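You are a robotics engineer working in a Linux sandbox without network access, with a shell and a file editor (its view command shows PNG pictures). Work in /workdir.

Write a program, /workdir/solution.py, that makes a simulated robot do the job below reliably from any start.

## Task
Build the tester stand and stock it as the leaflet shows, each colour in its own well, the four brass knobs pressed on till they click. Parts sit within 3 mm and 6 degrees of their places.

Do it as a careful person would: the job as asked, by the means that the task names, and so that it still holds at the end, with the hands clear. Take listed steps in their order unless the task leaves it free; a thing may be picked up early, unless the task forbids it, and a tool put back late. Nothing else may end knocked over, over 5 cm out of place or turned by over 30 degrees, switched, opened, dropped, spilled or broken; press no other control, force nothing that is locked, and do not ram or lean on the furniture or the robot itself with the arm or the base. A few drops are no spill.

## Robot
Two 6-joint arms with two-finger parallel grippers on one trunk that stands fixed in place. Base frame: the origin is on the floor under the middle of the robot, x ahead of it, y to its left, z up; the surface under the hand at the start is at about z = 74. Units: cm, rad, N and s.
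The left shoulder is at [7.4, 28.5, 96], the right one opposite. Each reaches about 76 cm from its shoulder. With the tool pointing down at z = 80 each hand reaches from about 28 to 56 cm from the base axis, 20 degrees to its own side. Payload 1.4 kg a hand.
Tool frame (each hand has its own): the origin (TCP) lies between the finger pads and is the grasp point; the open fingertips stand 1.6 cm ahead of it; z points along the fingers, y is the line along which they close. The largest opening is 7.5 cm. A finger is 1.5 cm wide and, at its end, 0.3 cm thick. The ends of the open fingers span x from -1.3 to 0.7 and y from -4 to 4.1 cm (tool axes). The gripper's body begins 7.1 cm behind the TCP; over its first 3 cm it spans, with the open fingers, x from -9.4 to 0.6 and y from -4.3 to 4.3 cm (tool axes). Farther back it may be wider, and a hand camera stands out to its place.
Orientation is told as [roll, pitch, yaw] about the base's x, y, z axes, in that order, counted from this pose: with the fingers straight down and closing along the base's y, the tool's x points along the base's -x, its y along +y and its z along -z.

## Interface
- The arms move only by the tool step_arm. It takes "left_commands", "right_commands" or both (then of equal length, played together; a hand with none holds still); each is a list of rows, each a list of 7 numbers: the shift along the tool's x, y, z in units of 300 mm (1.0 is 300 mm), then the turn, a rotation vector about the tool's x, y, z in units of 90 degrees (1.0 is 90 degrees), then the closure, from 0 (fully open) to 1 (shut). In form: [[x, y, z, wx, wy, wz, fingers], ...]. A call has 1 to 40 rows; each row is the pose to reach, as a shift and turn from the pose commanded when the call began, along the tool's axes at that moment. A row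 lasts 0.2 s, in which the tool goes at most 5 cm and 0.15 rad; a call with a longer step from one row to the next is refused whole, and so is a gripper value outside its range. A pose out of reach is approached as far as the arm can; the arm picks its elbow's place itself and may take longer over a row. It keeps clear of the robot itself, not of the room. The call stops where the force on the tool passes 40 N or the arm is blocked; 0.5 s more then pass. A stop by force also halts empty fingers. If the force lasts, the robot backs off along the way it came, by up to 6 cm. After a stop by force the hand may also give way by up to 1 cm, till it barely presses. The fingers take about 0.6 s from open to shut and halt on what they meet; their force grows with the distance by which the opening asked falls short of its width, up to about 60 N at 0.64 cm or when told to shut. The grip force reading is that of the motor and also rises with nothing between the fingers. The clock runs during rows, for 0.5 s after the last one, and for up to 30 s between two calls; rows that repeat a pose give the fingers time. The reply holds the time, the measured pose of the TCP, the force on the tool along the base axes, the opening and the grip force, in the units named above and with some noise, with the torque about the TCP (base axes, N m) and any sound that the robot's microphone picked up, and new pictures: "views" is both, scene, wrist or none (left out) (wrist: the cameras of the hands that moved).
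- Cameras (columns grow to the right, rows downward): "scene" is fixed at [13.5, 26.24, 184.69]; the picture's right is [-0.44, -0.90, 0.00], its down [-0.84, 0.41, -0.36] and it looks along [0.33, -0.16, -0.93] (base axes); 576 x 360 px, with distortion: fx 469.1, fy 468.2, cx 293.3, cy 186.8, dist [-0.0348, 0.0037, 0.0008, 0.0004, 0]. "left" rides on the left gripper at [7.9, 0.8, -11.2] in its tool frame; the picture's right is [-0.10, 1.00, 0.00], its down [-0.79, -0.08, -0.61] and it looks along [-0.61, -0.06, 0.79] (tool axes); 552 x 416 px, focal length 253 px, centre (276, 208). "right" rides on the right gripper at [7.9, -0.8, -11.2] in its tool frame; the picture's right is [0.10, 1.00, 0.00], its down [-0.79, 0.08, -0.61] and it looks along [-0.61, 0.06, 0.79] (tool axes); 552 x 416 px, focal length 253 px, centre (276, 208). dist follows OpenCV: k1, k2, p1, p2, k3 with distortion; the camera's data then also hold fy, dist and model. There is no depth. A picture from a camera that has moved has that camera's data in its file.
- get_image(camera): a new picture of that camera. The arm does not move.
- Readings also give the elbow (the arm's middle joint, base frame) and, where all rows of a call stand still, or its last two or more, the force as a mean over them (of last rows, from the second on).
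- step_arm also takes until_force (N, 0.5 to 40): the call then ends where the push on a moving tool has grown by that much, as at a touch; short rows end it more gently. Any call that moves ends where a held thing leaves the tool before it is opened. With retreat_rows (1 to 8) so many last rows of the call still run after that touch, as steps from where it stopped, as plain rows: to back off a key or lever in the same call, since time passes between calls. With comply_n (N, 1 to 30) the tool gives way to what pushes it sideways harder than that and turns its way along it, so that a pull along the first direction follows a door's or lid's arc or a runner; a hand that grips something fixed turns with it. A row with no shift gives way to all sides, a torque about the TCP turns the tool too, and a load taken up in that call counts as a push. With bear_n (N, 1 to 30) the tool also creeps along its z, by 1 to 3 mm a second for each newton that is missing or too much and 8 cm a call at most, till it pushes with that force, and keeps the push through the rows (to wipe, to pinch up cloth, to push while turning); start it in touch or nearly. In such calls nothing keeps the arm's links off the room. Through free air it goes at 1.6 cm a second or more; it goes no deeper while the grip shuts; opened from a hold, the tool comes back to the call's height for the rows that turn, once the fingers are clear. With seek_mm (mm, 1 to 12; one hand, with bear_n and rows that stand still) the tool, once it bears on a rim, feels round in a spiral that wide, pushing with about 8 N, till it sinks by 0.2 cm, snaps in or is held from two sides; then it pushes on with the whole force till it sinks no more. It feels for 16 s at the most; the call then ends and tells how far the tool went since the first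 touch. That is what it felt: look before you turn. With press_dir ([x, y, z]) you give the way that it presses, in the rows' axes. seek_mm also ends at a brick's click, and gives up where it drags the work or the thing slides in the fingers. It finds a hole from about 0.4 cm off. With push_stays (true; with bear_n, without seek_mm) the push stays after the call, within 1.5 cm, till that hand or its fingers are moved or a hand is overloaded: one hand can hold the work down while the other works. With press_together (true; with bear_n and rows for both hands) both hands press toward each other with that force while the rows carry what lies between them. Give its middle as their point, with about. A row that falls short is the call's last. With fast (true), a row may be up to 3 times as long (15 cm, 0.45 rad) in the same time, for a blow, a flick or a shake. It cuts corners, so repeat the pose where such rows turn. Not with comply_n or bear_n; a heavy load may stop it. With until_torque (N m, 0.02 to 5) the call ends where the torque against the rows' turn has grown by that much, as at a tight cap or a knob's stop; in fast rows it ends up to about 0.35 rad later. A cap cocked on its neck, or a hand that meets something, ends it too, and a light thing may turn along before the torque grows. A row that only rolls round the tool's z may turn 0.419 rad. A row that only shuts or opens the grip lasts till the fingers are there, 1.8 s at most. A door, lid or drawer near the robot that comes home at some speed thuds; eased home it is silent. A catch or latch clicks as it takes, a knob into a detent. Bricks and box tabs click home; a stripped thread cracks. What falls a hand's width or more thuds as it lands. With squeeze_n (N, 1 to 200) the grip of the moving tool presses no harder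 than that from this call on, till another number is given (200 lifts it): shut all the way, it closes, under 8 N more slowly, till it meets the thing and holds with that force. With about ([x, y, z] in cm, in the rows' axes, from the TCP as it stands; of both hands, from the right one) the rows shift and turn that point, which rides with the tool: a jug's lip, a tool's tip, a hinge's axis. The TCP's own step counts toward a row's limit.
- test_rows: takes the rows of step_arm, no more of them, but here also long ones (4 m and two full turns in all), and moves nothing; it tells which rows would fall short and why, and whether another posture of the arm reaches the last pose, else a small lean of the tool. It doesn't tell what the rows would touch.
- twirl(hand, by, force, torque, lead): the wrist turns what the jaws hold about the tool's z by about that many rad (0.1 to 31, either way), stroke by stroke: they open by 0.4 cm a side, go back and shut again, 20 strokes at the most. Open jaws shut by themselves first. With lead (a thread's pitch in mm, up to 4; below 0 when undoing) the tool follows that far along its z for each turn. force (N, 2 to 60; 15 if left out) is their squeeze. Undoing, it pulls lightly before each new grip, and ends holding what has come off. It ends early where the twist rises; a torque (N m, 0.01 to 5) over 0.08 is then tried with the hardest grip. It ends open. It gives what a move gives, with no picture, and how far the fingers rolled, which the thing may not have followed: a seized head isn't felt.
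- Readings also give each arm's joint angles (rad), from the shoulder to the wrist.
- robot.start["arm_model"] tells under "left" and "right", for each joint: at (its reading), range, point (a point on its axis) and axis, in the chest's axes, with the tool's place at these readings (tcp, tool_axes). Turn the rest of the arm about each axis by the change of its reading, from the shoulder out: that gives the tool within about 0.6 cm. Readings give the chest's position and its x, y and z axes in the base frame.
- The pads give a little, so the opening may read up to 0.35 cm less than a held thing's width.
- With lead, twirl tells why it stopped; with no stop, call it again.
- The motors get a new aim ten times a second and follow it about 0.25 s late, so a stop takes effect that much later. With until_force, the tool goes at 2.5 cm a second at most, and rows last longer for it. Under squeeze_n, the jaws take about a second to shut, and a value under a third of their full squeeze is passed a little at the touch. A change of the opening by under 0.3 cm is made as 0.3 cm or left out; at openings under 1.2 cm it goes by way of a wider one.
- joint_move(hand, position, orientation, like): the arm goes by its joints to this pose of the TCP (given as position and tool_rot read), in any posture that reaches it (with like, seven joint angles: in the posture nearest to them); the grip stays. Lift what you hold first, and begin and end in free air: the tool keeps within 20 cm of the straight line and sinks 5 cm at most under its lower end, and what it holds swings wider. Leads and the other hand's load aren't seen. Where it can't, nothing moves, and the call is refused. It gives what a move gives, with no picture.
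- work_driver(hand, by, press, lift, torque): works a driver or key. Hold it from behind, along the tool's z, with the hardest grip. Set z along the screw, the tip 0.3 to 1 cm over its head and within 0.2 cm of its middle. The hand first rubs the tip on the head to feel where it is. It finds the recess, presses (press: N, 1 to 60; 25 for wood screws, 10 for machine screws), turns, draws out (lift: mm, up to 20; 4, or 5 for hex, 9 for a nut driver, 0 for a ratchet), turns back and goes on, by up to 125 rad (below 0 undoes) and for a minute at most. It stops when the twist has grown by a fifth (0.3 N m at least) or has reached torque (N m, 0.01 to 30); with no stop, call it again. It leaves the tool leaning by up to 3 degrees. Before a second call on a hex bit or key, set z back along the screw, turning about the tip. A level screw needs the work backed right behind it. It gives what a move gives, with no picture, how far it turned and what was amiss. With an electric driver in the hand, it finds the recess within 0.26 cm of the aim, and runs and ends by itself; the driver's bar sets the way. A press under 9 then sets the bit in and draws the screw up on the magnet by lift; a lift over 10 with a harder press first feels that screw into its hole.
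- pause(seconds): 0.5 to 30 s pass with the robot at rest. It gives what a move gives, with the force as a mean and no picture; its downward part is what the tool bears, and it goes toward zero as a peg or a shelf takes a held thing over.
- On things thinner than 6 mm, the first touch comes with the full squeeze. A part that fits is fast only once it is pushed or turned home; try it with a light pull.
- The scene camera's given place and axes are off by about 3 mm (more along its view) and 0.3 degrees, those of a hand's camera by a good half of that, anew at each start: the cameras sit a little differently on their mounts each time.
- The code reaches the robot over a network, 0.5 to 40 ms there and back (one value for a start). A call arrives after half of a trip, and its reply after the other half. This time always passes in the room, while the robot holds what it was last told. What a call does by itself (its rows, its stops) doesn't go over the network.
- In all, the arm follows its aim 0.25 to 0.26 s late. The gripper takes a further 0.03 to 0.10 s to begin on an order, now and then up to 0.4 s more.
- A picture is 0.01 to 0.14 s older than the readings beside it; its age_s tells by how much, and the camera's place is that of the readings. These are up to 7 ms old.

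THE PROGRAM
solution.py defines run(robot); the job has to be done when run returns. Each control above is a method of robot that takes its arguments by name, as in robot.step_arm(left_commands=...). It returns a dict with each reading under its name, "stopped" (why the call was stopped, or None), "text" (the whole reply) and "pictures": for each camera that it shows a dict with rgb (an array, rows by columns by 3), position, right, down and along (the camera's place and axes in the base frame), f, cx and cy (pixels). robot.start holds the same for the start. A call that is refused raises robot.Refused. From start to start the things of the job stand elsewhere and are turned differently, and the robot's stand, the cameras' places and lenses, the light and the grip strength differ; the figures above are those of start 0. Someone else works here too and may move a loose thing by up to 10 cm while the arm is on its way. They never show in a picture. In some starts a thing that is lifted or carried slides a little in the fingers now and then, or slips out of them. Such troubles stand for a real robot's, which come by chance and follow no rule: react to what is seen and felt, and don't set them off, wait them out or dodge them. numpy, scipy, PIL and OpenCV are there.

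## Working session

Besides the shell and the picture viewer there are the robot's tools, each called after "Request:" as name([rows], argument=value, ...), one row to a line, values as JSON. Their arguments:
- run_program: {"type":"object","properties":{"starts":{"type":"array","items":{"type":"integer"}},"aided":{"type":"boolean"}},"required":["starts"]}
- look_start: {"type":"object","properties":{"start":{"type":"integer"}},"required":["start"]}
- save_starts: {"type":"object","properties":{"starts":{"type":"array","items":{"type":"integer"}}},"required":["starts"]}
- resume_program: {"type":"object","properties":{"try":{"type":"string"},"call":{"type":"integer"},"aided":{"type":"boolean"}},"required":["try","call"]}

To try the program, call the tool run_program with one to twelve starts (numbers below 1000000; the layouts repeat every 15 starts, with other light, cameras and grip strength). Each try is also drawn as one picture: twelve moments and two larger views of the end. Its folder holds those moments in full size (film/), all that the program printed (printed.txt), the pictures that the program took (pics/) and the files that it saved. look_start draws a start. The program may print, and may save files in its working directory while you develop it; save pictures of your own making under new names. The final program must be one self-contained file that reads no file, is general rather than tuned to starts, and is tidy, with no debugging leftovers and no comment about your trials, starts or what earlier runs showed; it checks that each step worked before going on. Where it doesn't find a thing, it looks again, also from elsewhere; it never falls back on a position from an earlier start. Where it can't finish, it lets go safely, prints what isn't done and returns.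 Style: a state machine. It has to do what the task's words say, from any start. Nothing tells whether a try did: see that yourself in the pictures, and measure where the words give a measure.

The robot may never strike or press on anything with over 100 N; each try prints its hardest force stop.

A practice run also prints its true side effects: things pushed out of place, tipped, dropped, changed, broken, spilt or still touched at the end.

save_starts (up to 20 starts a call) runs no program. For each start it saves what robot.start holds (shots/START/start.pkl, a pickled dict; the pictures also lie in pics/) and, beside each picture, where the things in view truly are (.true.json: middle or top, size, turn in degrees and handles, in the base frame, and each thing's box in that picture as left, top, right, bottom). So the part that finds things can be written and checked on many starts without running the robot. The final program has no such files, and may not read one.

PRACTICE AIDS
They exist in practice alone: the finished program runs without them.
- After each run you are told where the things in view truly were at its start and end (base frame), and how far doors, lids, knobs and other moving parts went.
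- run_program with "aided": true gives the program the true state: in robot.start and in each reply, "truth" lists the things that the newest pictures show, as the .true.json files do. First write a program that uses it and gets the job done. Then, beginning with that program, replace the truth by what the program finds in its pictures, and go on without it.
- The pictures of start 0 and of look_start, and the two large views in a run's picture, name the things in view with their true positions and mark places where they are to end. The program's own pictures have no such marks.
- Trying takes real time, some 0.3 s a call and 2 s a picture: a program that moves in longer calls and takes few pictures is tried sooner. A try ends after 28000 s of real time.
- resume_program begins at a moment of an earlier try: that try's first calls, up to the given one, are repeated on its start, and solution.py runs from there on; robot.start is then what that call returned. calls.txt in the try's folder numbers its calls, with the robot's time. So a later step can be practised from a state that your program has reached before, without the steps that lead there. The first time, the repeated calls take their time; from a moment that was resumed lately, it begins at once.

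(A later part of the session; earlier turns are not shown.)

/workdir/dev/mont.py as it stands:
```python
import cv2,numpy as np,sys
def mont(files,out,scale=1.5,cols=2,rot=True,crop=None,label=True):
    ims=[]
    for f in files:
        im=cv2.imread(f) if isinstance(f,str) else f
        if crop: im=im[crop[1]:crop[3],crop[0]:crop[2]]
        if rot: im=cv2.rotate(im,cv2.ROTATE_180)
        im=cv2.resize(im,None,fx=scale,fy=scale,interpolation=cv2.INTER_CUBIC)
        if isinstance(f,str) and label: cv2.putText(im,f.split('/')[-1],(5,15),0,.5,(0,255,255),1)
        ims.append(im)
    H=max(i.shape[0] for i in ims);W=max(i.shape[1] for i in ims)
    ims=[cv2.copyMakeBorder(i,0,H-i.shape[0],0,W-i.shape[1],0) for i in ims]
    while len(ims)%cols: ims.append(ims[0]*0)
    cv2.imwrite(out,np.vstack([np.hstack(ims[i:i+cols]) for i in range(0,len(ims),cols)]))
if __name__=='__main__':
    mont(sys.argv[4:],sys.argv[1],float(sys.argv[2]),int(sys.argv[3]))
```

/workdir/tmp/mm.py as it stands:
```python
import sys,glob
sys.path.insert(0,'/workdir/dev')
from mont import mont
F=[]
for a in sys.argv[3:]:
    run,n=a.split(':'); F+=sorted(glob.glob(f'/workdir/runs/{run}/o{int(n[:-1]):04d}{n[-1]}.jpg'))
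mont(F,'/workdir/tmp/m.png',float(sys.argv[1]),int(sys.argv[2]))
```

```bash
cd /workdir && grep -B42 -A30 "TROUBLE the name board isn't seated" runs/034_start58/log.txt | cut -c1-210
```

```text
== c333 t702 CARRY name board (12)
  c334 706.4 r travel.follow n15 dq[-178 -733  305  556   -9  -40] p[ 29.22 -29.96 101.19] w2.98 F[4.3, 1.3, 2.9] 
  c335 711.9 l travel.follow n23 dq[-680 -287  230 -667 -145 -821] p[55.11 -3.93 97.97] w0.32 F[1.4, 0.0, 1.8] 
  c336 715.8 r travel.follow n15 dq[ 499  361   54 -894  181  233] p[ 45.12 -11.51  94.15] w7.49 F[1.4, -0.3, 3.2] 
   pic c337 l: name bo 0.84/55/1.5 [-0.6  0.2  0.   0.3  0.2 -0. ]; !name bo 0.84/57/1.1 [-0.5 -0.7  3.4 -0.1  0.2 -0.1]; !name bo 0.86/56/0.8 [-0.8 -3.5  0.5 -1.9  0.5  0. ]; slotted 0.90/93/0.4 [ 0.2  0.1  0.
   pic c337 r: name bo 0.98/46/4.4 [  0.7 -11.    4.3  -7.5  -0.2   0.2]; slotted 0.94/325/0.5 [ 0.2  0.5  0.  -0.  -0.1 -0. ]
      true [ 7.61  2.03 21.1 ] z[87.9, 102.3] yaw0 est [ 7.75  2.19 21.16] yaw0.4
  c338 719.8 l straight.follow n6 dq[ -65  133 -197  182 -103   55] p[55.01 -6.5  94.78] w0.32 F[-10.1, 5.3, -2.6] 
== c338 t720 ALIGN name board (12)
  c339 app 01345 left[-4 -9  6  4 -1  1] [-2.8 -1.1  2.4] drift[ 1 -3  0 -3  4 -2]
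  c340 app 13 left[ 2 -4 -7 13  0  3] [-0.   1.5  3.3] drift[ 1 -4  0  1  4 -2]
  c341 app 13 left[ -1  -4   0 -12   1  -1] [ 1.5 -1.5  4.2] drift[ 1 -5  0 -2  4 -2]
  c342 app 3 left[ 0  2 -3 17 -1  2] [-1.7  1.4 -1.9] drift[ 1 -5  0  1  4 -2]
  c343 app 13 left[ -1   2 -13   7  -2  -1] [ 1.1 -0.6  2.6] drift[ 1 -4  0  3  4 -2]
  c344 app 045 left[-2  1  4 -4  1  7] [-0.8 -1.1 -1.3] drift[ 1 -4  0  3  5  0]
   pic c345 l: name bo 0.95/57/2.2 [-0.7 -0.2  0.2 -0.   0.3 -0.1]; slotted 0.86/160/0.9 [ 0.6  0.1  0.2  0.  -0.1 -0.2]
   pic c345 r: name bo 0.96/79/1.4 [ 1.  -0.  -0.5  0.2 -0.  -0.1]; slotted 0.89/289/0.1 [-0.1 -0.   0.   0.  -0.1  0.1]
      true [ 7.38 -0.06 17.9 ] z[85.6, 98.1] yaw0 est [ 7.57  0.03 17.9 ] yaw0.3
     miss 2.4 [ 1.3 -0.9 -0.  -0.4 -0.  -0.3] h0.43
  c346 app 0345 left[ 0  0  1 -2  3 -1] [-0.1 -0.2  0.3] drift[ 1 -4  0  2  5  0]
   pic c347 l: name bo 0.88/57/1.5 [-0.5 -0.1  0.1 -0.   0.2 -0. ]; slotted 0.78/155/0.2 [ 0.1  0.  -0.1  0.   0.  -0. ]
   pic c347 r: name bo 0.81/77/0.5 [ 0.2 -0.3 -0.1 -0.2 -0.  -0. ]; !name bo 0.83/77/0.6 [ 0.3 -0.3 -0.1 -0.3  0.  -0.1]; !name bo 0.82/77/0.4 [ 0.5 -0.4 -0.1 -0.3 -0.3 -0. ]; slotted 0.90/322/0.4 [ 0.1  0.   0
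      true [ 7.48 -0.07 18.  ] z[85.7, 98.4] yaw0 est [ 7.68 -0.   18.07] yaw-0.0
     miss 0.4 [ 0.3  0.  -0.   0.2 -0.   0. ] h0.60
== c347 t736 INSERT name board (12)
  c348 738.0 l sink.follow n2 dq[-1  9  9 -8  1  0] p[55.29 -6.44 94.41] w0.32 F[-7.2, 3.2, 0.2] 
  c349 738.9 l sink.bear n2 dq[  0  17   6 -11  -4   1] p[55.35 -6.44 93.37] w0.32 F[0.8, -0.4, 3.8] 
  c350 739.9 l sink.bear n2 dq[  0 -14  26 -26   2   1] p[55.33 -6.4  93.37] w0.32 F[9.2, -3.9, 3.3] 
     sunk 1.15 of 1.1
  c351 740.6 l insert.rest n1 dq[ 0 -4  8 -3  0  0] p[55.25 -6.36 93.37] w0.32 F[-7.3, 2.8, -3.0] 
   pic c352 l: name bo 0.94/33/0.4 [-0.1 -0.1 -0.   0.1  0.1  0. ]; slotted 0.76/178/0.8 [-0.2 -0.2 -0.1  0.   0.  -0.2]
   pic c352 r: name bo 1.00/45/0.5 [ 0.4  0.2 -0.  -0.1 -0.  -0. ]; slotted 0.89/257/0.2 [-0.1  0.   0.   0.  -0.   0.1]
      true [ 7.5   0.03 16.4 ] z[84.1, 96.7] yaw0 est [ 7.66  0.14 16.41] yaw-0.0
     error name board [ 0.2  1.   0.3 -0.2 -0.3  0. ] [0.11 0.37]
== c352 t741 RELEASE name board (12)
  c353 742.9 l let_go.rest n1 dq[ 0  1 -3  3  1  0] p[55.34 -6.31 93.53] w0.32 F[0.4, 0.3, -1.0] 
  c354 744.0 l let_go.rest n3 dq[ 0  0  1 -1  0  0] p[55.34 -6.32 93.54] w3.62 F[1.7, -0.3, -1.0] 
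  c355 746.3 l straight.follow n9 dq[ 43 -97 -21 153  30  42] p[54.66 -3.57 98.01] w3.62 F[-0.6, 0.1, -4.2] 
   pic c356 l: !tray 0.59/328/0.6; !name bo 0.44/94/2.3 [ 0.6  0.1  1.3  0.6  2.1 -0.4]; name bo 1.00/77/3.2 [ 5.2 -1.9 -1.8  1.4  5.1  4. ]; slotted 0.74/120/0.6 [ 0.3  0.3  0.2  0.   0.1 -0. ]
   pic c356 r: name bo 0.88/52/2.7 [-0.6 -1.4  1.2 -0.5  0.3  0.1]; slotted 0.80/283/0.3 [-0.1  0.1 -0.1  0.   0.   0.1]
      true [ 8.01  0.05 16.3 ] z[84.1, 96.6] yaw0 est [ 8.71 -0.12 16.29] yaw4.1
     error name board [ 4.9 -0.5 -0.6  0.8  5.   4.1] [0.5  6.57]
== c356 t747 RECOVER name board (12) TROUBLE the name board isn't seated
  c357 749.2 l let_go.rest n1 dq[-1  4  7 -2  1  0] p[54.47 -3.55 97.7 ] w3.62 F[3.3, -1.3, 0.9] 
  c358 750.3 l let_go.rest n3 dq[-1  1  7  0 -1  1] p[54.32 -3.54 97.4 ] w3.62 F[1.7, -1.5, -0.1] 
  c359 752.6 l straight.follow n9 dq[  49  -54 -103  200   33   51] p[ 53.87  -0.76 101.89] w3.62 F[1.4, -0.6, -3.8] 
== c359 t753 SEARCH name board (12)
  c360 756.7 r travel.follow n13 dq[  20  293 -283  437  -40  278] p[ 41.41 -10.44  87.8 ] w7.49 F[-6.6, -4.7, 0.0] 
   pic c361 r: base 0.88/804/0.9 [-0.   0.5 -0.8  0.1 -0.2  0.2]
      true [0.  0.  1.2] z[74.0, 76.4] yaw0 est [0.  0.  1.2] yaw-0.0
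  c362 764.1 l travel.follow n25 dq[ 392 -939  917  517 -831 -691] p[ 28.9   29.91 101.11] w3.62 F[4.2, -0.2, 2.4] 
  c363 767.0 r travel.follow n11 dq[-129   37 -574  330 -154 -528] p[ 48.66 -12.41 101.62] w7.49 F[-8.1, -2.2, -4.4] 
   pic c364 r: name bo 0.68/111/1.8 [-0.6  0.7 -0.3 -0.4  0.   0.1]; !name bo 0.76/112/1.5 [-3.7  1.5 -0.7 -0.6 -0.2 -3.3]
      true [ 8.01  0.05 16.3 ] z[84.1, 96.6] yaw0 est [ 8.68 -0.06 16.29] yaw4.2
  c365 771.7 r travel.follow n9 dq[  78  188 -155  171  130  481] p[47.17 -9.59 97.16] w7.49 F[-9.3, -4.5, -4.0] 
   pic c366 r: slotted 0.86/329/0.7 [-0.3  0.3 -0.   0.  -0.   0. ]
      true [ 5.66 -0.09 10.5 ] z[83.8, 85.2] yaw0 est [ 5.77  0.02 10.52] yaw-0.0
== c366 t772 PLAN name board (12)
     error name board [ 4.6 -0.2 -0.7  0.7  5.1  4.2] [0.46 6.62]
     left cost 2.6 pinch [ 0.   0.  10.5] pitch 65 cpu 0.1 
== c366 t772 PICK name board (12)
  c367 776.9 r travel.follow n16 dq[-465 -886  960  -46 -111 -453] p[ 29.14 -29.84 100.99] w7.49 F[4.4, 1.3, 2.5] 
  c368 782.4 l travel.follow n24 dq[-439 1051 -920 -804  812  447] p[56.56 -4.9  99.36] w3.62 F[-9.5, 3.2, -1.0] 
   pic c369 l: !name bo 0.25/108/0.6 [ 0.2 -0.2 -0.1 -0.  -0.  -0.1]; name bo 0.99/108/2.7 [-1.3 -0.7 -5.5  3.5 -0.8 -2.1]
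      true [ 8.01  0.05 16.3 ] z[84.1, 96.6] yaw0 est [ 8.45 -0.43 15.77] yaw2.1
  c370 786.2 l straight.follow n9 dq[ -63  175 -152   39  -33   42] p[56.54 -8.56 94.26] w3.62 F[-11.8, 5.9, -2.0] 
  c371 app 0345 left[-8 -1  1 -1 -7  3] [-2.1 -3.4 -0.5] drift[ 0 -4  0  2  5  0]
   pic c372 l: !name bo 0.49/77/1.0 [-0.5 -0.5 -0.2 -0.  -0.1  0. ]; name bo 1.00/76/3.6 [-7.9  0.4 -0.4 -0.5  0.2 -5.1]
      true [ 7.99 -0.05 16.3 ] z[84.1, 96.6] yaw0 est [ 7.7  -0.34 15.81] yaw-3.0
     miss 7.2 [-0.8 -8.1 -0.4  4.9 -0.2  2.4] h-0.15
  c373 app 012345 left[  1   3 -10  13   3   4] [-0.5  0.5  0.4] drift[ 0 -3 -2  5  5  1]
   pic c374 l: !name bo 0.65/75/0.8 [ 0.2 -0.4  1.4 -1.5 -0.   0.1]; name bo 0.96/79/3.2 [-6.8 -0.9 -0.7 -0.6 -0.2 -4.8]
      true [ 7.99 -0.05 16.3 ] z[84.1, 96.6] yaw0 est [ 7.02 -0.29 15.84] yaw-7.9
```

```bash
cd /workdir && grep -B52 -A3 "TROUBLE can't line up the name board" runs/034_start61/log.txt | grep -v true | cut -c1-170
```

```text
  c464 960.2 r travel.follow n15 dq[ 271  427  -31 -863 -218 -243] p[ 48.46 -16.3   93.89] w7.45 F[-6.0, -2.0, -0.8] 
   pic c465 l: name bo 0.93/57/0.4 [ 0.   0.1 -0.1  0.1 -0.   0. ]; slotted 0.91/137/1.2 [ 0.7  0.3  0.2 -0.  -0.1  0.2]
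   pic c465 r: name bo 0.97/77/2.0 [ 0.2  1.9  1.2 -0.2 -0.  -0.1]; slotted 0.91/322/0.7 [ 0.5 -0.3  0.1  0.  -0.2  0. ]
  c466 963.9 l straight.follow n6 dq[-37  81 -26 -74 -33 -33] p[57.13 -6.64 94.78] w0.3 F[-10.6, 5.6, -2.7] 
== c466 t964 ALIGN name board (12)
  c467 app 0345 left[-3 -1  2 -5 -1 -5] [-0.7 -1.8  0.3] drift[-1 -1 -3 -2  2 -6]
  c468 app 045 left[ 0  0  2 -1  0  5] [-0.1 -0.1 -0.2] drift[-1 -1 -3 -2  2 -5]
   pic c469 l: name bo 0.93/57/0.7 [-0.2 -0.1  0.  -0.   0.1 -0. ]; slotted 0.77/164/1.1 [ 0.5  0.   0.6  0.2 -0.1 -0. ]
   pic c469 r: !name bo 0.65/82/1.9 [ 1.4  0.3 -0.7  0.5 -0.  -0.1]; !name bo 0.93/80/0.9 [-0.5  0.1 -1.8 -0.2 -0.1 -0.7]; name bo 0.98/81/1.8 [-0.7  0.1 -1.7 -0.2  0.3 -
     miss 2.4 [ 1.5  0.1 -0.  -0.2 -0.5  0.4] h0.29
  c470 app 0145 left[ -2  -2 -12   4  -3   5] [ 0.9 -1.4  5.2] drift[-2 -2 -3 -2  2 -4]
  c471 app 01345 left[ 3 -4  0  2  4  1] [0.2 1.1 2.6] drift[-1 -3 -3 -1  3 -4]
  c472 app 045 left[-1  2 -2  2 -2  2] [ 0.2 -0.1 -1. ] drift[-1 -3 -3 -1  2 -3]
   pic c473 l: !name bo 0.82/55/0.8 [ 0.3 -0.1 -0.   0.1 -0.1  0.4]; !name bo 1.00/55/5.9 [-3.4 -0.1 -0.2 -0.2 -0.1 -2.4]; !name bo 0.80/56/0.7 [ 0.4 -5.1  1.  -3.  -0.1 
   pic c473 r: !name bo 0.62/81/1.5 [ 1.9  0.2  0.5 -0.  -0.8 -0.1]; !name bo 0.89/84/1.6 [ 1.1  0.3 -7.4  0.1 -0.3 -0.5]; name bo 0.97/80/3.1 [ 4.5  0.2  0.6  0.  -2.4  
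     miss 5.1 [-3.3  0.1  0.   0.1  1.3 -0.6] h0.63
  c474 app 045 left[ 2  0 -2  2  3  6] [0.8 1.1 0.5] drift[-1 -3 -3 -1  3 -2]
  c475 app 045 left[ 2 -1  1 -1  0 -2] [0.6 1.  0.2] drift[ 0 -3 -3 -1  3 -2]
  c476 app 0345 left[-1  1 -2  0 -4 -2] [ 0.6 -0.  -0.1] drift[ 0 -3 -3 -2  2 -3]
  c477 app 045 left[-2  3 -8  3  0  1] [-0.  -1.5  1.1] drift[-1 -3 -3 -2  2 -2]
  c478 app 0345 left[-1 -1 -2  6 -3 -4] [-0.6  0.1  0.4] drift[-1 -3 -3  0  1 -3]
  c479 app 123 left[  2 -12  15   1  -1  -1] [-1.5  2.2  1. ] drift[-1 -5 -1  0  1 -3]
  c480 app 3 left[ 1  4 -4  8  2  1] [-0.4  0.7 -2. ] drift[-1 -5 -1  2  1 -3]
  c481 app 045 left[-1  3 -6  5  2 -1] [-0.7 -1.1  0.2] drift[ 0 -5 -1  2  2 -3]
   pic c482 l: !name bo 0.49/55/0.4 [ 0.   0.1 -0.   0.  -0.   0.2]; name bo 0.95/56/2.6 [-2.1 -0.1  5.1  0.2  1.2 -0.2]; !name bo 0.54/56/0.4 [-0.   2.8 -0.6  1.7 -0.   
   pic c482 r: name bo 0.84/83/1.7 [ 1.   0.1 -5.7  0.1  0.3 -0. ]; !name bo 0.98/83/1.8 [ 1.7  0.  -5.9 -0.   0.4  0.2]; !name bo 0.99/83/2.3 [ 2.6 -0.  -6.1 -0.1 -1.2  
     miss 3.3 [ 2.1  0.2 -0.  -0.3 -1.7  0.1] h0.63
  c483 app 012345 left[ -1   1 -10  -2   1   2] [ 1.3 -1.7  3.7] drift[-1 -4 -3  1  3 -3]
  c484 app 0345 left[-1  2 -1  9  3  0] [-2.  -0.4 -2.2] drift[-1 -4 -3  4  3 -3]
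  c485 app 0345 left[-1  0  0 -6  4  2] [ 0.2 -1.1  0.9] drift[-1 -4 -3  2  4 -2]
  c486 app 045 left[ 1 -2  5 -4  0 -2] [0.4 0.7 0.3] drift[-1 -4 -3  2  4 -3]
  c487 app 045 left[ 1  2 -5  5  0  0] [ 0.3  0.5 -0.1] drift[-1 -4 -3  2  4 -3]
   pic c488 l: name bo 0.89/57/1.1 [-0.4 -0.1  0.1  0.   0.2 -0. ]; slotted 0.75/136/0.4 [-0.  -0.3 -0.   0.1  0.  -0.1]
   pic c488 r: !name bo 0.66/85/1.0 [ 1.  -0.  -0.3  0.1 -0.  -0.1]; !name bo 0.95/84/1.4 [-1.  -0.2 -1.3 -0.5 -0.1 -0.9]; name bo 0.96/85/2.0 [-1.5 -0.2 -1.2 -0.6  0.6 -
     miss 3.6 [ 2.   0.4 -0.   0.1  0.2  0.7] h0.33
  c489 app 0145 left[-2 -2 -2  1 -4  2] [-0.1 -0.9  1.4] drift[-1 -4 -3  2  4 -2]
  c490 app 045 left[-1  1  0  0  0  2] [-0.3 -0.5 -0.5] drift[-2 -4 -3  2  4 -2]
   pic c491 l: name bo 0.93/55/1.4 [ 0.7 -0.  -0.1  0.1 -0.3  0.6]; slotted 0.83/115/0.8 [-0.3 -0.3 -0.2 -0.  -0.  -0. ]
   pic c491 r: !name bo 0.61/82/0.9 [ 0.9 -0.3  0.2 -0.3 -0.1 -0.1]; !name bo 0.85/86/1.4 [ 0.  -0.3 -7.8 -0.1  0.  -0.5]; name bo 0.98/82/2.8 [ 3.8 -0.4  0.3 -0.3 -2.   
     miss 6.5 [-3.9 -0.3  0.1 -0.3  2.4 -1. ] h0.65
  c492 app 012345 left[  4   5 -11  -2   1  -1] [3.  0.9 1.4] drift[-1 -3 -5  2  4 -2]
  c493 app 0345 left[-1  3 -5  3 -3 -1] [ 0.4 -0.2 -0.6] drift[-1 -3 -5  3  3 -3]
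   pic c494 l: !name bo 0.55/55/1.6 [ 1.   0.1 -0.2  0.  -0.6  0.3]; !name bo 0.89/56/2.4 [-1.7 -0.1  4.3  0.2  1.1 -0.3]; name bo 0.93/57/1.7 [-2.  -1.2  0.3 -0.5  1.3 -
   pic c494 r: name bo 0.82/84/1.4 [ 1.2  1.1  0.5  0.6 -0.  -0. ]; !name bo 0.94/86/1.7 [ 1.2  1.4 -7.8  1.   0.1 -0.1]; !name bo 0.96/81/1.8 [ 2.6  1.1  0.1  0.4 -1.3  
     miss 4.2 [ 2.7 -0.3 -0.   0.  -1.2  0.5] h0.85
== c494 t1018 RECOVER name board (12) TROUBLE can't line up the name board
  c495 1020.1 l recover.rest n1 dq[ 0  1 -2  2  2  1] p[57.42 -6.57 95.34] w0.3 F[-3.1, 1.2, -1.8] 
  c496 1021.5 l straight.follow n4 dq[-1 -1  0 16 -1  0] p[57.19 -6.43 95.12] w0.3 F[-5.1, 2.1, -3.9] 
   pic c497 l: name bo 0.96/57/1.0 [-0.3 -0.1  0.   0.   0.1 -0. ]
```

```bash
cd /workdir && grep -B52 -A40 "TROUBLE can't line up the name board" runs/034_start61/log.txt | grep "true\|==" | cut -c1-170; python3 tmp/mm.py 0.6 2 034_start61:465r 034_start61:469r 034_start61:473r 034_start61:473l
```

```text
      true [ 7.69  2.42 20.5 ] z[88.2, 100.8] yaw0 est [ 7.78  2.46 20.65] yaw-0.0
== c466 t964 ALIGN name board (12)
      true [ 7.62 -0.11 17.8 ] z[85.6, 98.1] yaw0 est [ 7.66 -0.09 17.76] yaw-0.3
      true [ 7.84 -0.09 18.1 ] z[85.8, 98.5] yaw1 est [ 7.96 -0.07 18.09] yaw0.7
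      true [ 7.62 -0.11 18.1 ] z[85.7, 98.4] yaw0 est [ 7.76 -0.13 18.09] yaw-0.1
      true [ 7.53 -0.08 17.9 ] z[85.5, 98.2] yaw0 est [ 7.55 -0.09 17.79] yaw-0.7
      true [ 7.75 -0.05 18.1 ] z[85.8, 98.4] yaw1 est [ 7.91 -0.06 18.1 ] yaw1.0
      true [ 7.53 -0.08 18.3 ] z[85.9, 98.7] yaw0 est [ 7.67 -0.04 18.32] yaw-0.5
== c494 t1018 RECOVER name board (12) TROUBLE can't line up the name board
      true [ 7.31  0.21 18.1 ] z[85.8, 98.4] yaw0 est [ 7.38  0.23 17.97] yaw-0.8
== c497 t1022 CARRY name board (12)
      true [ 7.74  1.97 21.4 ] z[89.1, 101.6] yaw0 est [ 7.9   2.01 21.4 ] yaw0.1
== c501 t1032 ALIGN name board (12)
      true [ 7.71 -0.15 18.3 ] z[86.0, 98.6] yaw0 est [ 7.87 -0.12 18.35] yaw-0.1
== c505 t1038 INSERT name board (12)
      true [ 7.59 -0.21 16.4 ] z[84.1, 96.7] yaw0 est [ 7.81 -0.07 16.35] yaw-0.2
== c511 t1045 RELEASE name board (12)
      true [ 8.07 -0.06 16.3 ] z[84.1, 96.6] yaw0 est [ 8.33 -0.06 16.32] yaw-0.3
== c515 t1051 PLAN green tester (11)
```

View /workdir/tmp/m.png

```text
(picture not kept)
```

```bash
cd /workdir && cat src/35_belief.py src/40_vision.py
```

```text
# ---------------------------------------------------------------- what is known, and how well

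SEATED = spreads((0.05, 0.05, 0.03), (0.3, 0.3, 0.4))


class Belief:
    """One Kalman filter over the errors in the poses of arms, cameras and things.

    Each member has a slot in the error vector, tells how its pose (a twist in its own axes)
    depends on that vector, and takes corrections.
    """

    def __init__(self):
        self.members, self.covariance = [], np.zeros((0, 0))

    def join(self, member, covariance):
        self.members.append(member)
        self.covariance = block_diag(self.covariance, covariance)
        return slice(len(self.covariance) - len(covariance), len(self.covariance))

    def spread(self, H):
        return H @ self.covariance @ H.T

    def learn(self, H, prior, x, posterior):
        """Takes in that H times the errors, once spread as prior, has been narrowed to x and posterior."""
        gain = np.linalg.solve(prior, H @ self.covariance).T
        self.covariance -= gain @ (prior - posterior) @ gain.T
        self.covariance = (self.covariance + self.covariance.T) / 2
        for member in self.members:
            member.correct(gain[member.slot] @ x)

    def measure(self, H, x, deviation):
        self.learn(H, self.spread(H) + deviation ** 2 * np.eye(len(x)), x, 0)

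    def loosen(self, slot, covariance, kept=1.0):
        self.covariance[slot] *= kept
        self.covariance[:, slot] *= kept
        self.covariance[slot, slot] += covariance

    def redefine(self, slot, H):
        F = np.eye(len(self.covariance))
        F[slot] = H
        self.covariance = F @ self.covariance @ F.T


class Thing:
    """Something whose place is kept relative to what carries it: another thing, an arm, or the table (None)."""

    def __init__(self, belief, name, shape=None, grip=None):
        self.belief, self.name, self.shape, self.grip = belief, name, shape, grip
        self.place = self.carrier = self.seat = self.home = self.last_seen = None
        self.shoved = self.settled = False
        self.slot = belief.join(self, spreads(0, 0))

    @property
    def root(self):
        return self.carrier.root if isinstance(self.carrier, Thing) else self

    @property
    def known(self):
        return self.root.place is not None

    @property
    def pose(self):
        return self.place if self.carrier is None else self.carrier.pose @ self.place

    @property
    def may_fall(self):
        return self.carrier is None and bool(self.grip and self.grip.fallen)

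    @property
    def fallen(self):
        return self.carrier is None and on_its_side(self.place)

    def sensitivity(self):
        if self.carrier is None:
            H = np.zeros((6, len(self.belief.covariance)))
        else:
            H = adjoint(inv(self.place)) @ self.carrier.sensitivity()
        H[:, self.slot] += np.eye(6)
        return H

    def sensitivity_from(self, other):
        """The same for the pose as seen from another member."""
        return self.sensitivity() - adjoint(inv(self.pose) @ other.pose) @ other.sensitivity()

    def correct(self, change):
        if self.place is not None:
            self.place = self.place @ twist(change)

    def loosen(self, covariance):
        self.belief.loosen(self.slot, covariance)

    def put(self, carrier, place, covariance):
        self.carrier, self.place = carrier, place
        self.belief.loosen(self.slot, covariance, kept=0.0)
        return self

    def forget(self):
        self.seat, self.settled, self.last_seen = None, False, self.pose if self.known else self.last_seen
        self.put(None, None, spreads(0, 0))

    def settle(self, seat):
        """Takes in that the thing is there to stay in a seat, whose place is known better than a picture tells."""
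        self.put(seat.carrier, seat.place, SEATED)
        self.seat, self.settled = seat, True

    def hand_over(self, carrier):
        self.belief.redefine(self.slot, self.sensitivity_from(carrier))
        self.carrier, self.place = carrier, inv(carrier.pose) @ self.pose

    def slip(self, cm, degrees):
        """The spread of a held thing that slides between the pads."""
        to_own = adjoint(inv(self.place) @ frame(p=PINCH))
        return to_own @ spreads((cm, 0.1 * cm, cm), (degrees / 8, degrees, degrees / 8)) @ to_own.T

    def pinched_by(self, arm, hold):
        """Hands the thing to an arm whose fingers have centred it and squared it up; hold is the tool's pose as meant."""
        self.hand_over(arm)
        to_own = adjoint(inv(self.place) @ frame(p=PINCH))
        self.loosen(to_own @ spreads((0.06, 0.3, 0.06), (2, 0.6, 2)) @ to_own.T)
        if self.grip.round:
            points = [(0, 0, apply(hold, PINCH)[2] + z) for z in (-1, 1)]
        else:
            points = apply(hold, PINCH + np.array([(-1, 0, -1), (1, 0, -1), (0, 0, 1)]))
        across = self.place[1, :3]
        H = np.c_[np.tile(across, (len(points), 1)), np.cross(points, across)] @ self.sensitivity_from(arm)
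        self.belief.measure(H, -apply(self.place, points)[:, 1], 0.015)


class Limb:
    """An arm's true pose from its readings.

    Each joint is off by a constant and the whole arm by a small motion, which about cancel for a hand over the middle of the table.
    Each joint also lags by its gear's play, and the tool is off by a twist that changes as the arm moves.
    """

    OFFSETS = np.array([0.012, 0.012, 0.03, 0.06, 0.035, 0.06])
    PLAY = np.array([2.8, 1.2, 0.4, 0.6, 1.7, 1.1]) / 1000
    MOUNT, FLEX, JITTER = spreads(0.3, (0.2, 0.7, 0)), spreads(0.12, 0.28), spreads(0.03, 0.08)

    def __init__(self, belief, side):
        self.belief, self.side, self.q, self.width = belief, side, None, None
        self.offsets, self.mount, self.flex, self.lag = np.zeros((4, 6))
        self.middle, self.via = np.array([40, MIRROR[side] * 29, 94]), []
        causes = block_diag(np.diag(self.OFFSETS), np.sqrt(self.MOUNT))
        causes[6:9, :6] = -jacobian(side, inverse(side, tool_pose(self.middle)), self.middle)[:3] * self.OFFSETS
        self.slot = belief.join(self, block_diag(causes @ causes.T, self.FLEX))
        self.camera = Thing(belief, "camera").put(self, nominal_mount(side), spreads(0.15, 0.22))

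    @property
    def stand(self):
        return frame(p=self.middle) @ twist(self.mount) @ frame(p=-self.middle)

    def pose_at(self, q):
        return self.stand @ forward(self.side, q + self.offsets + self.lag) @ twist(self.flex)

    def joints_for(self, pose):
        return inverse(self.side, inv(self.stand) @ pose @ inv(twist(self.flex))) - self.offsets - self.lag

    def jacobian(self, q, point):
        return jacobian(self.side, q + self.offsets, apply(inv(self.stand), point))

    @property
    def pose(self):
        return self.pose_at(self.q)

    def sensitivity(self):
        pose, H = self.pose, np.zeros((6, len(self.belief.covariance)))
        joints = block_diag(pose[:3, :3].T, pose[:3, :3].T) @ self.jacobian(self.q, pose[:3, 3])
        H[:, self.slot] = np.hstack([joints, adjoint(inv(pose) @ frame(p=self.middle)), np.eye(6)])
        return H

    def correct(self, change):
        self.offsets, self.mount, self.flex = np.array([self.offsets, self.mount, self.flex]) + change.reshape(3, 6)

    def read(self, reply):
        angles = Rotation.from_euler("xyz", reply[f"{self.side}_tool_rot"])
        q = inverse(self.side, frame(angles.as_matrix() @ TOOL_DOWN, reply[f"{self.side}_position"]))
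        before = q if self.q is None else self.q
        for step in np.diff([before, *self.via, q], axis=0):
            self.lag = np.clip(self.lag - step * (np.abs(step) > self.PLAY / 3), -self.PLAY, self.PLAY)
        moved = norm(q - before)
        kept = np.exp(-moved / 0.9)
        noise = (1 - kept ** 2) * self.FLEX + min(0.1 + moved / 0.01, 1) * self.JITTER
        self.belief.loosen(slice(self.slot.stop - 6, self.slot.stop), noise, kept)
        self.q, self.flex, self.via, self.width = q, kept * self.flex, [], reply[f"{self.side}_width"]


# ---------------------------------------------------------------- pictures

CAMERA_PLACE = np.array([7.9, 0.8, -11.2])
CAMERA_AXES = np.array([[-0.096, 0.9954, 0.001], [-0.786, -0.076, -0.6135], [-0.6107, -0.059, 0.7897]])
FINGER = np.array([(0.65, 0.0, 1.3), (0.65, 0.3, 1.3), (-0.7, 0.0, 1.5), (-0.7, 0.3, 1.5), (0.65, 0.7, -1.6), (-3.1, 0.0, -1.6),
                   (0.65, 2.4, -5.2), (-5.2, 0.0, -3.9), (0.65, 2.4, -7.1), (0.65, 0.0, -7.1), (-5.2, 0.0, -7.1)])
COLOURS = {"walnut": (0.62, 0.44, 0.33), "shaded walnut": (0.4, 0.28, 0.2), "maple": (1.1, 0.93, 0.7), "maroon": (0.34, 0.15, 0.15),
           "grey": (0.56, 0.58, 0.6), "brass": (0.6, 0.46, 0.17), "coffee": (0.25, 0.19, 0.16), "print": (0.45, 0.35, 0.31),
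           "lid": (0.65, 0.6, 0.59), "label": (0.6, 0.53, 0.38),
           "green": (0.33, 0.68, 0.32), "orange": (1.1, 0.66, 0.37), "blue": (0.26, 0.41, 0.85),
           "pink": (1.02, 0.63, 0.78), "purple": (0.6, 0.38, 0.85), "red": (0.78, 0.26, 0.24)}


def nominal_mount(side):
    m = MIRROR[side]
    axes = CAMERA_AXES * [1, m, 1] * np.array([m, 1, 1])[:, None]
    return frame(Rotation.from_matrix(axes.T).as_matrix(), CAMERA_PLACE * [1, m, 1])


def chroma(rgb):
    return rgb / (np.sum(rgb, -1, keepdims=True) + 1e-6)


def likeness(rgb, name):
    """How much white-balanced colours look like the named one, from 0 to 1."""
    wanted = np.array(COLOURS[name])
    leeway = 0.02 + 0.25 * norm(chroma(wanted) - 1 / 3)
    lightness = np.log((rgb.sum(-1) + 0.03) / wanted.sum()) / (0.15 + 4 * leeway)
    return np.exp(-0.5 * ((chroma(rgb) - chroma(wanted)) ** 2).sum(-1) / leeway ** 2 - 0.5 * lightness ** 2)


class Picture:
    """A hand camera's picture. It is of use until that arm moves."""

    def __init__(self, data, limb, white=None):
        rgb = np.asarray(data["rgb"], np.float32)
        self.camera, self.focal = limb.camera, data["f"]
        self.centre = np.array([data["cx"] - 0.5, data["cy"] - 0.5])
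        self.size = np.array(rgb.shape[1::-1])
        self.white = np.percentile(rgb[:self.size[1] // 2:4, ::4], 90, axis=(0, 1)).astype(np.float32) if white is None else white
        self.colour, self.colour_maps = rgb / self.white, {}
        self.smooth = cv2.GaussianBlur(self.colour ** 0.8, (0, 0), 0.6)
        self.blocked = np.zeros(rgb.shape[:2], np.uint8)
        self.block_fingers(limb, 4)
        self.block_out(limb, [(0.7, y, z) for y in (-6.5, 6.5) for z in (-6.7, -11.0)], 4)

    def pixels(self, in_camera):
        return in_camera[..., :2] / np.maximum(in_camera[..., 2:], 0.5) * self.focal + self.centre

    def index(self, pixels):
        whole = np.clip(pixels.round().astype(int), 0, self.size - 1)
        return whole[..., 1], whole[..., 0]

    def block_out(self, limb, in_tool, margin):
        points = apply(inv(self.camera.pose) @ limb.pose, in_tool)
        if points[:, 2].min() > 0.5:
            hull = cv2.convexHull(np.clip(self.pixels(points), -5000, 5000).round().astype(np.int32))
            cv2.fillConvexPoly(self.blocked, hull, 1)
            cv2.polylines(self.blocked, [hull], True, 1, 2 * margin + 1)

    def block_spheres(self, centres, radii):
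        for point, radius in zip(apply(inv(self.camera.pose), centres), radii):
            if point[2] > radius + 1:
                cv2.circle(self.blocked, self.pixels(point).round().astype(int).tolist(), int(self.focal * radius / point[2]), 1, -1)

    def block_fingers(self, limb, margin):
        for sign in (1, -1):
            finger = (FINGER + [0, limb.width / 2, 0]) * [1, sign, 1]
            for part in (finger[:6], finger[4:]):
                self.block_out(limb, part, margin)

    def shows(self, pixels):
        return ((pixels > 3) & (pixels < self.size - 4)).all(-1) & (self.blocked[self.index(pixels)] == 0)

    @cached_property
    def response(self):
        """For eight directions, the strength of the best edge across it within three pixels."""
        gx, gy = (cv2.Sobel(self.smooth, cv2.CV_32F, *order) / 8 for order in ((1, 0), (0, 1)))
        xx, xy, yy = (gx * gx).sum(2), (gx * gy).sum(2), (gy * gy).sum(2)
        strength = np.minimum(np.sqrt(xx + yy) / 0.08, 1) * (self.blocked == 0)
        direction = np.arctan2(2 * xy, xx - yy)
        disc = cv2.getStructuringElement(cv2.MORPH_ELLIPSE, (7, 7))
        maps = [strength * np.maximum(np.cos(direction - k * np.pi / 4), 0) ** 2 for k in range(8)]
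        return np.array([cv2.GaussianBlur(cv2.dilate(m, disc), (0, 0), 1.5) for m in maps])

    def colour_scores(self, colour, in_camera):
        if colour not in self.colour_maps:
            scores = np.where(self.blocked, 0, cv2.blur(likeness(self.colour, colour), (3, 3)) - 0.2)
            scores[[0, -1]] = scores[:, [0, -1]] = 0
            self.colour_maps[colour] = scores
        return self.colour_maps[colour][self.index(self.pixels(in_camera))]

    def project(self, T, edges):
        """Edge samples under one pose in the camera's axes, or a stack of poses: points, pixels and normals."""
        points = apply(T, edges[:, :3])
        pixels = self.pixels(points)
        along = self.pixels(apply(T, edges[:, :3] + 0.01 * edges[:, 3:])) - pixels
        along /= norm(along, axis=-1, keepdims=True) + 1e-12
        return points, pixels, along[..., ::-1] * (-1, 1)

    def edge_scores(self, poses, edges):
        _, pixels, normals = self.project(poses, edges)
        bins = np.round(np.arctan2(normals[..., 1], normals[..., 0]) * 8 / np.pi).astype(int) % 8
        return np.where(self.shows(pixels), self.response[(bins, *self.index(pixels))] - 0.3, 0).mean(-1), pixels

    def nearest_edges(self, pixels, normals, reach):
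        """Along each normal, the offset of the likeliest edge within reach pixels, and how clear it is (0 to 1)."""
        offsets = np.arange(-reach - 1.5, reach + 1.6, 0.5)
        tangents = normals[:, ::-1] * (1, -1)
        profile = 0
        for aside in (-1, 0, 1):
            at = (pixels[:, None] + offsets[:, None] * normals[:, None] + aside * tangents[:, None]).astype(np.float32)
            profile = profile + cv2.remap(self.smooth, at[..., 0], at[..., 1], cv2.INTER_LINEAR, borderMode=cv2.BORDER_REPLICATE) / 3
        slope = norm(profile[:, 2:] - profile[:, :-2], axis=2)
        before, here, after, offsets = slope[:, :-2], slope[:, 1:-1], slope[:, 2:], offsets[2:-2]
        merit = np.sqrt(here) * ((here >= before) & (here >= after)) * np.exp(-0.5 * (offsets / reach) ** 2)
        best = np.arange(len(pixels)), merit.argmax(1)
        fine = 0.25 * (before[best] - after[best]) / np.minimum(before[best] - 2 * here[best] + after[best], -1e-9)
        clarity = np.clip((here[best] - 0.015) / 0.06, 0, 1) * (merit[best] > 0)
        return offsets[best[1]] + np.clip(fine, -0.5, 0.5), clarity


def distinct_best(scores, pixels, apart, keep):
    chosen = []
    for i in np.argsort(-scores)[:300]:
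        if all(np.abs(pixels[i] - pixels[k]).mean() > apart for k in chosen):
            chosen.append(i)
        if len(chosen) == keep:
            break
    return chosen


class Fit:
    """Matches the edges of things that move as one to a picture.

    The unknown is a twist of the first thing as the camera sees it; the belief, and any slack, hold it to zero.
    Misses count in pixels or, close up, in units of FINEST cm.
    """

    INDEPENDENT, FINEST = 20, 0.07

    def __init__(self, picture, group, others=(), slack=0):
        self.picture, self.thing, self.slack = picture, group[0], slack
        back = inv(self.thing.pose)
        self.group = [(t, back @ t.pose) for t in group]
        self.solids = self.group + [(t, back @ t.pose) for t in others if t not in group]
        self.guess = inv(back @ picture.camera.pose)
        self.H = self.thing.sensitivity_from(picture.camera)
        self.prior = self.thing.belief.spread(self.H) + spreads(0.015, 0.05) + slack
        self.x = np.zeros(6)
        self.edges = self.visible_edges()
        points, pixels, _ = picture.project(self.guess, self.edges)
        self.count = int((picture.shows(pixels) & (points[:, 2] > 1)).sum())
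        self.share = self.surprise = 0

    @property
    def relative(self):
        return self.guess @ twist(self.x)

    def unhidden(self, points, solids):
        eye, clear = inv(self.relative)[:3, 3], np.ones(len(points), bool)
        for thing, T in solids:
            back = inv(T)
            clear &= ~thing.shape.hides(apply(back, points), apply(back, eye))
        return clear

    def visible_edges(self):
        eye, edges = inv(self.relative)[:3, 3], []
        for thing, T in self.group:
            own = thing.shape.edges_from(apply(inv(T), eye))
            edges.append(np.hstack([apply(T, own[:, :3]), own[:, 3:] @ T[:3, :3].T]))
        edges = np.vstack(edges)
        return edges[self.unhidden(edges[:, :3], self.solids)]

    def refine(self, x, reaches):
        """The twist that puts the edges on those nearby, with the rows, misses and weights of that match."""
        picture, information = self.picture, np.linalg.inv(self.prior)
        for reach in reaches:
            points, pixels, normals = picture.project(self.guess @ twist(x), self.edges)
            seen = picture.shows(pixels) & (points[:, 2] > 1)
            if seen.sum() < 6:
                return x, np.zeros((0, 6)), np.zeros(0), np.zeros(0), np.zeros(0)
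            own, normals = self.edges[seen, :3], normals[seen]
            grain = np.maximum(self.FINEST * picture.focal / points[seen, 2:], 1)
            offsets, clarity = picture.nearest_edges(pixels[seen], normals * grain, reach)
            targets, normals = pixels[seen] + offsets[:, None] * normals * grain, normals / grain
            for _ in range(4):
                T = self.guess @ twist(x)
                points = apply(T, own)
                misses = ((targets - picture.pixels(points)) * normals).sum(1)
                pull = np.c_[normals, -(normals * points[:, :2]).sum(1) / points[:, 2]] * picture.focal / points[:, 2:]
                J = np.c_[pull @ self.guess[:3, :3], np.cross(own, pull @ T[:3, :3])]
                weights = clarity / (1 + (misses / (0.25 * reach)) ** 2) / (0.4 * reach) ** 2
                step = np.linalg.solve(J.T @ (J * weights[:, None]) + information, J.T @ (weights * misses) - information @ x)
                x, misses = x + step, misses - J @ step
        return x, J, misses, weights, clarity

    def starts(self):
        """The guess and, if the edges may be far from it, the best of many random twists."""
        def poses_at(xs):
            return self.guess @ frame(Rotation.from_rotvec(xs[:, 3:]).as_matrix(), xs[:, :3])

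        edges = self.edges[self.picture.shows(self.picture.project(self.guess, self.edges)[1])]
        edges = edges[::max(1, len(edges) // 70)]
        draws = np.random.default_rng(0).multivariate_normal(np.zeros(6), self.prior, 2400, method="eigh")
        scatter = np.median(norm(self.picture.pixels(apply(poses_at(draws[:30]), edges[:, :3])).std(0), axis=1))
        if scatter < 1.5:
            return [np.zeros(6)], (4, 2.5)
        xs = 1.3 * draws[:int(25 * scatter ** 2)]
        if scatter > 6:
            best = xs[distinct_best(*self.picture.edge_scores(poses_at(xs), edges), 4, 8)]
            xs = (best[:, None] + 0.3 * draws[:200]).reshape(-1, 6)
        return [np.zeros(6)] + list(xs[distinct_best(*self.picture.edge_scores(poses_at(xs), edges), 2.5, 5)]), (6, 4, 2.5)

    def run(self):
        if self.count < 8:
            return self
        information, best = np.linalg.inv(self.prior), -np.inf
        starts, reaches = self.starts()
        for x in starts:
            x, _, misses, _, clarity = self.refine(x, reaches)
            merit = (clarity * np.exp(-0.5 * (misses / 0.6) ** 2) - 0.25).sum() - 0.5 * x @ information @ x
            if merit > best:
                best, self.x = merit, x
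        self.edges = self.visible_edges()
        self.x, J, misses, weights, clarity = self.refine(self.x, (2.5, 1.5, 1.5))
        self.count = len(misses)
        self.share = ((np.abs(misses) < 0.8) & (clarity > 0.1)).sum() / max(self.count, 1)
        weights = weights * min(1, self.INDEPENDENT / max(self.count, 1))
        self.weight, self.pull = J.T @ (J * weights[:, None]), J.T @ (weights * (misses + J @ self.x))
        estimate = np.linalg.solve(self.weight + information, self.pull)
        self.surprise = np.sqrt(estimate @ information @ estimate)
        return self

    def tint(self):
        """How well the colours agree where the things should show them; None if none is in sight."""
        agreement = []
        for thing, T in self.group:
            for colour, points in thing.shape.spots.items():
                points = apply(T, points)
                pixels = self.picture.pixels(apply(self.relative, points))
                seen = self.picture.shows(pixels) & self.unhidden(points, [s for s in self.solids if s[0] is not thing])
                agreement += list(likeness(self.picture.colour[self.picture.index(pixels[seen])], colour))
        return np.mean(agreement) if agreement else None

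    def accept(self, slack=0):
        self.thing.loosen(self.slack + slack)
        posterior = np.linalg.inv(self.weight + np.linalg.inv(self.prior + slack))
        self.thing.belief.learn(self.H, self.prior + slack, posterior @ self.pull, posterior)


def likely_places(picture, group, places, keep=4):
    """Of many places for the group's first thing, those where colours and edges agree best with the picture."""
    back, to_camera = inv(group[0].pose), inv(picture.camera.pose)
    middles = apply(to_camera, places[:, :3, 3] + 2 * UP)
    pixels = picture.pixels(middles)
    places = places[(middles[:, 2] > 3) & ((pixels > -60) & (pixels < picture.size + 60)).all(1)]
    if len(places) == 0:
        return []
    tints = np.hstack([picture.colour_scores(colour, apply(to_camera @ places, apply(back @ thing.pose, points)))
                       for thing in group for colour, points in thing.shape.spots.items()]).mean(1)
    order = np.argsort(-tints)[:2500]
    places, tints = places[order], tints[order]
    group[0].place = places[0]
    edges = Fit(picture, group).edges
    scores, pixels = picture.edge_scores(to_camera @ places, edges[::max(1, len(edges) // 80)])
    return places[distinct_best(scores + tints, pixels, 6, keep)]
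```

```bash
cd /workdir && cat > tmp/z1.py <<'E'
import cv2,numpy as np,sys
ims=[]
for c in ('0469r','0473r','0482r','0488r'):
    im=cv2.imread(f'runs/034_start61/o{c}.jpg'); a=cv2.resize(im[270:620,380:760],None,fx=1.7,fy=1.7,interpolation=cv2.INTER_CUBIC); ims.append(a)
cv2.imwrite('tmp/m.png',np.vstack([np.hstack(ims[:2]),np.hstack(ims[2:])]))
E
python3 tmp/z1.py; grep "pic c469 r\|pic c473\|pic c482" runs/034_start61/log.txt
```

```text
   pic c469 r: !name bo 0.65/82/1.9 [ 1.4  0.3 -0.7  0.5 -0.  -0.1]; !name bo 0.93/80/0.9 [-0.5  0.1 -1.8 -0.2 -0.1 -0.7]; name bo 0.98/81/1.8 [-0.7  0.1 -1.7 -0.2  0.3 -0.9]; slotted 0.91/289/0.5 [ 0.4 -0.   0.   0.  -0.   0. ]
   pic c473 l: !name bo 0.82/55/0.8 [ 0.3 -0.1 -0.   0.1 -0.1  0.4]; !name bo 1.00/55/5.9 [-3.4 -0.1 -0.2 -0.2 -0.1 -2.4]; !name bo 0.80/56/0.7 [ 0.4 -5.1  1.  -3.  -0.1  0.5]; slotted 0.80/162/0.6 [ 0.   0.1 -0.3  0.  -0.1 -0. ]
   pic c473 r: !name bo 0.62/81/1.5 [ 1.9  0.2  0.5 -0.  -0.8 -0.1]; !name bo 0.89/84/1.6 [ 1.1  0.3 -7.4  0.1 -0.3 -0.5]; name bo 0.97/80/3.1 [ 4.5  0.2  0.6  0.  -2.4  0.7]; slotted 0.84/321/0.5 [ 0.1 -0.1 -0.3 -0.   0.1  0. ]
   pic c482 l: !name bo 0.49/55/0.4 [ 0.   0.1 -0.   0.  -0.   0.2]; name bo 0.95/56/2.6 [-2.1 -0.1  5.1  0.2  1.2 -0.2]; !name bo 0.54/56/0.4 [-0.   2.8 -0.6  1.7 -0.   0.1]; slotted 0.84/160/0.5 [ 0.   0.1 -0.1  0.1 -0.1 -0.1]
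   pic c482 r: name bo 0.84/83/1.7 [ 1.   0.1 -5.7  0.1  0.3 -0. ]; !name bo 0.98/83/1.8 [ 1.7  0.  -5.9 -0.   0.4  0.2]; !name bo 0.99/83/2.3 [ 2.6 -0.  -6.1 -0.1 -1.2  0.4]; slotted 0.87/323/0.7 [ 0.2 -0.1  0.3  0.  -0.4  0. ]
```

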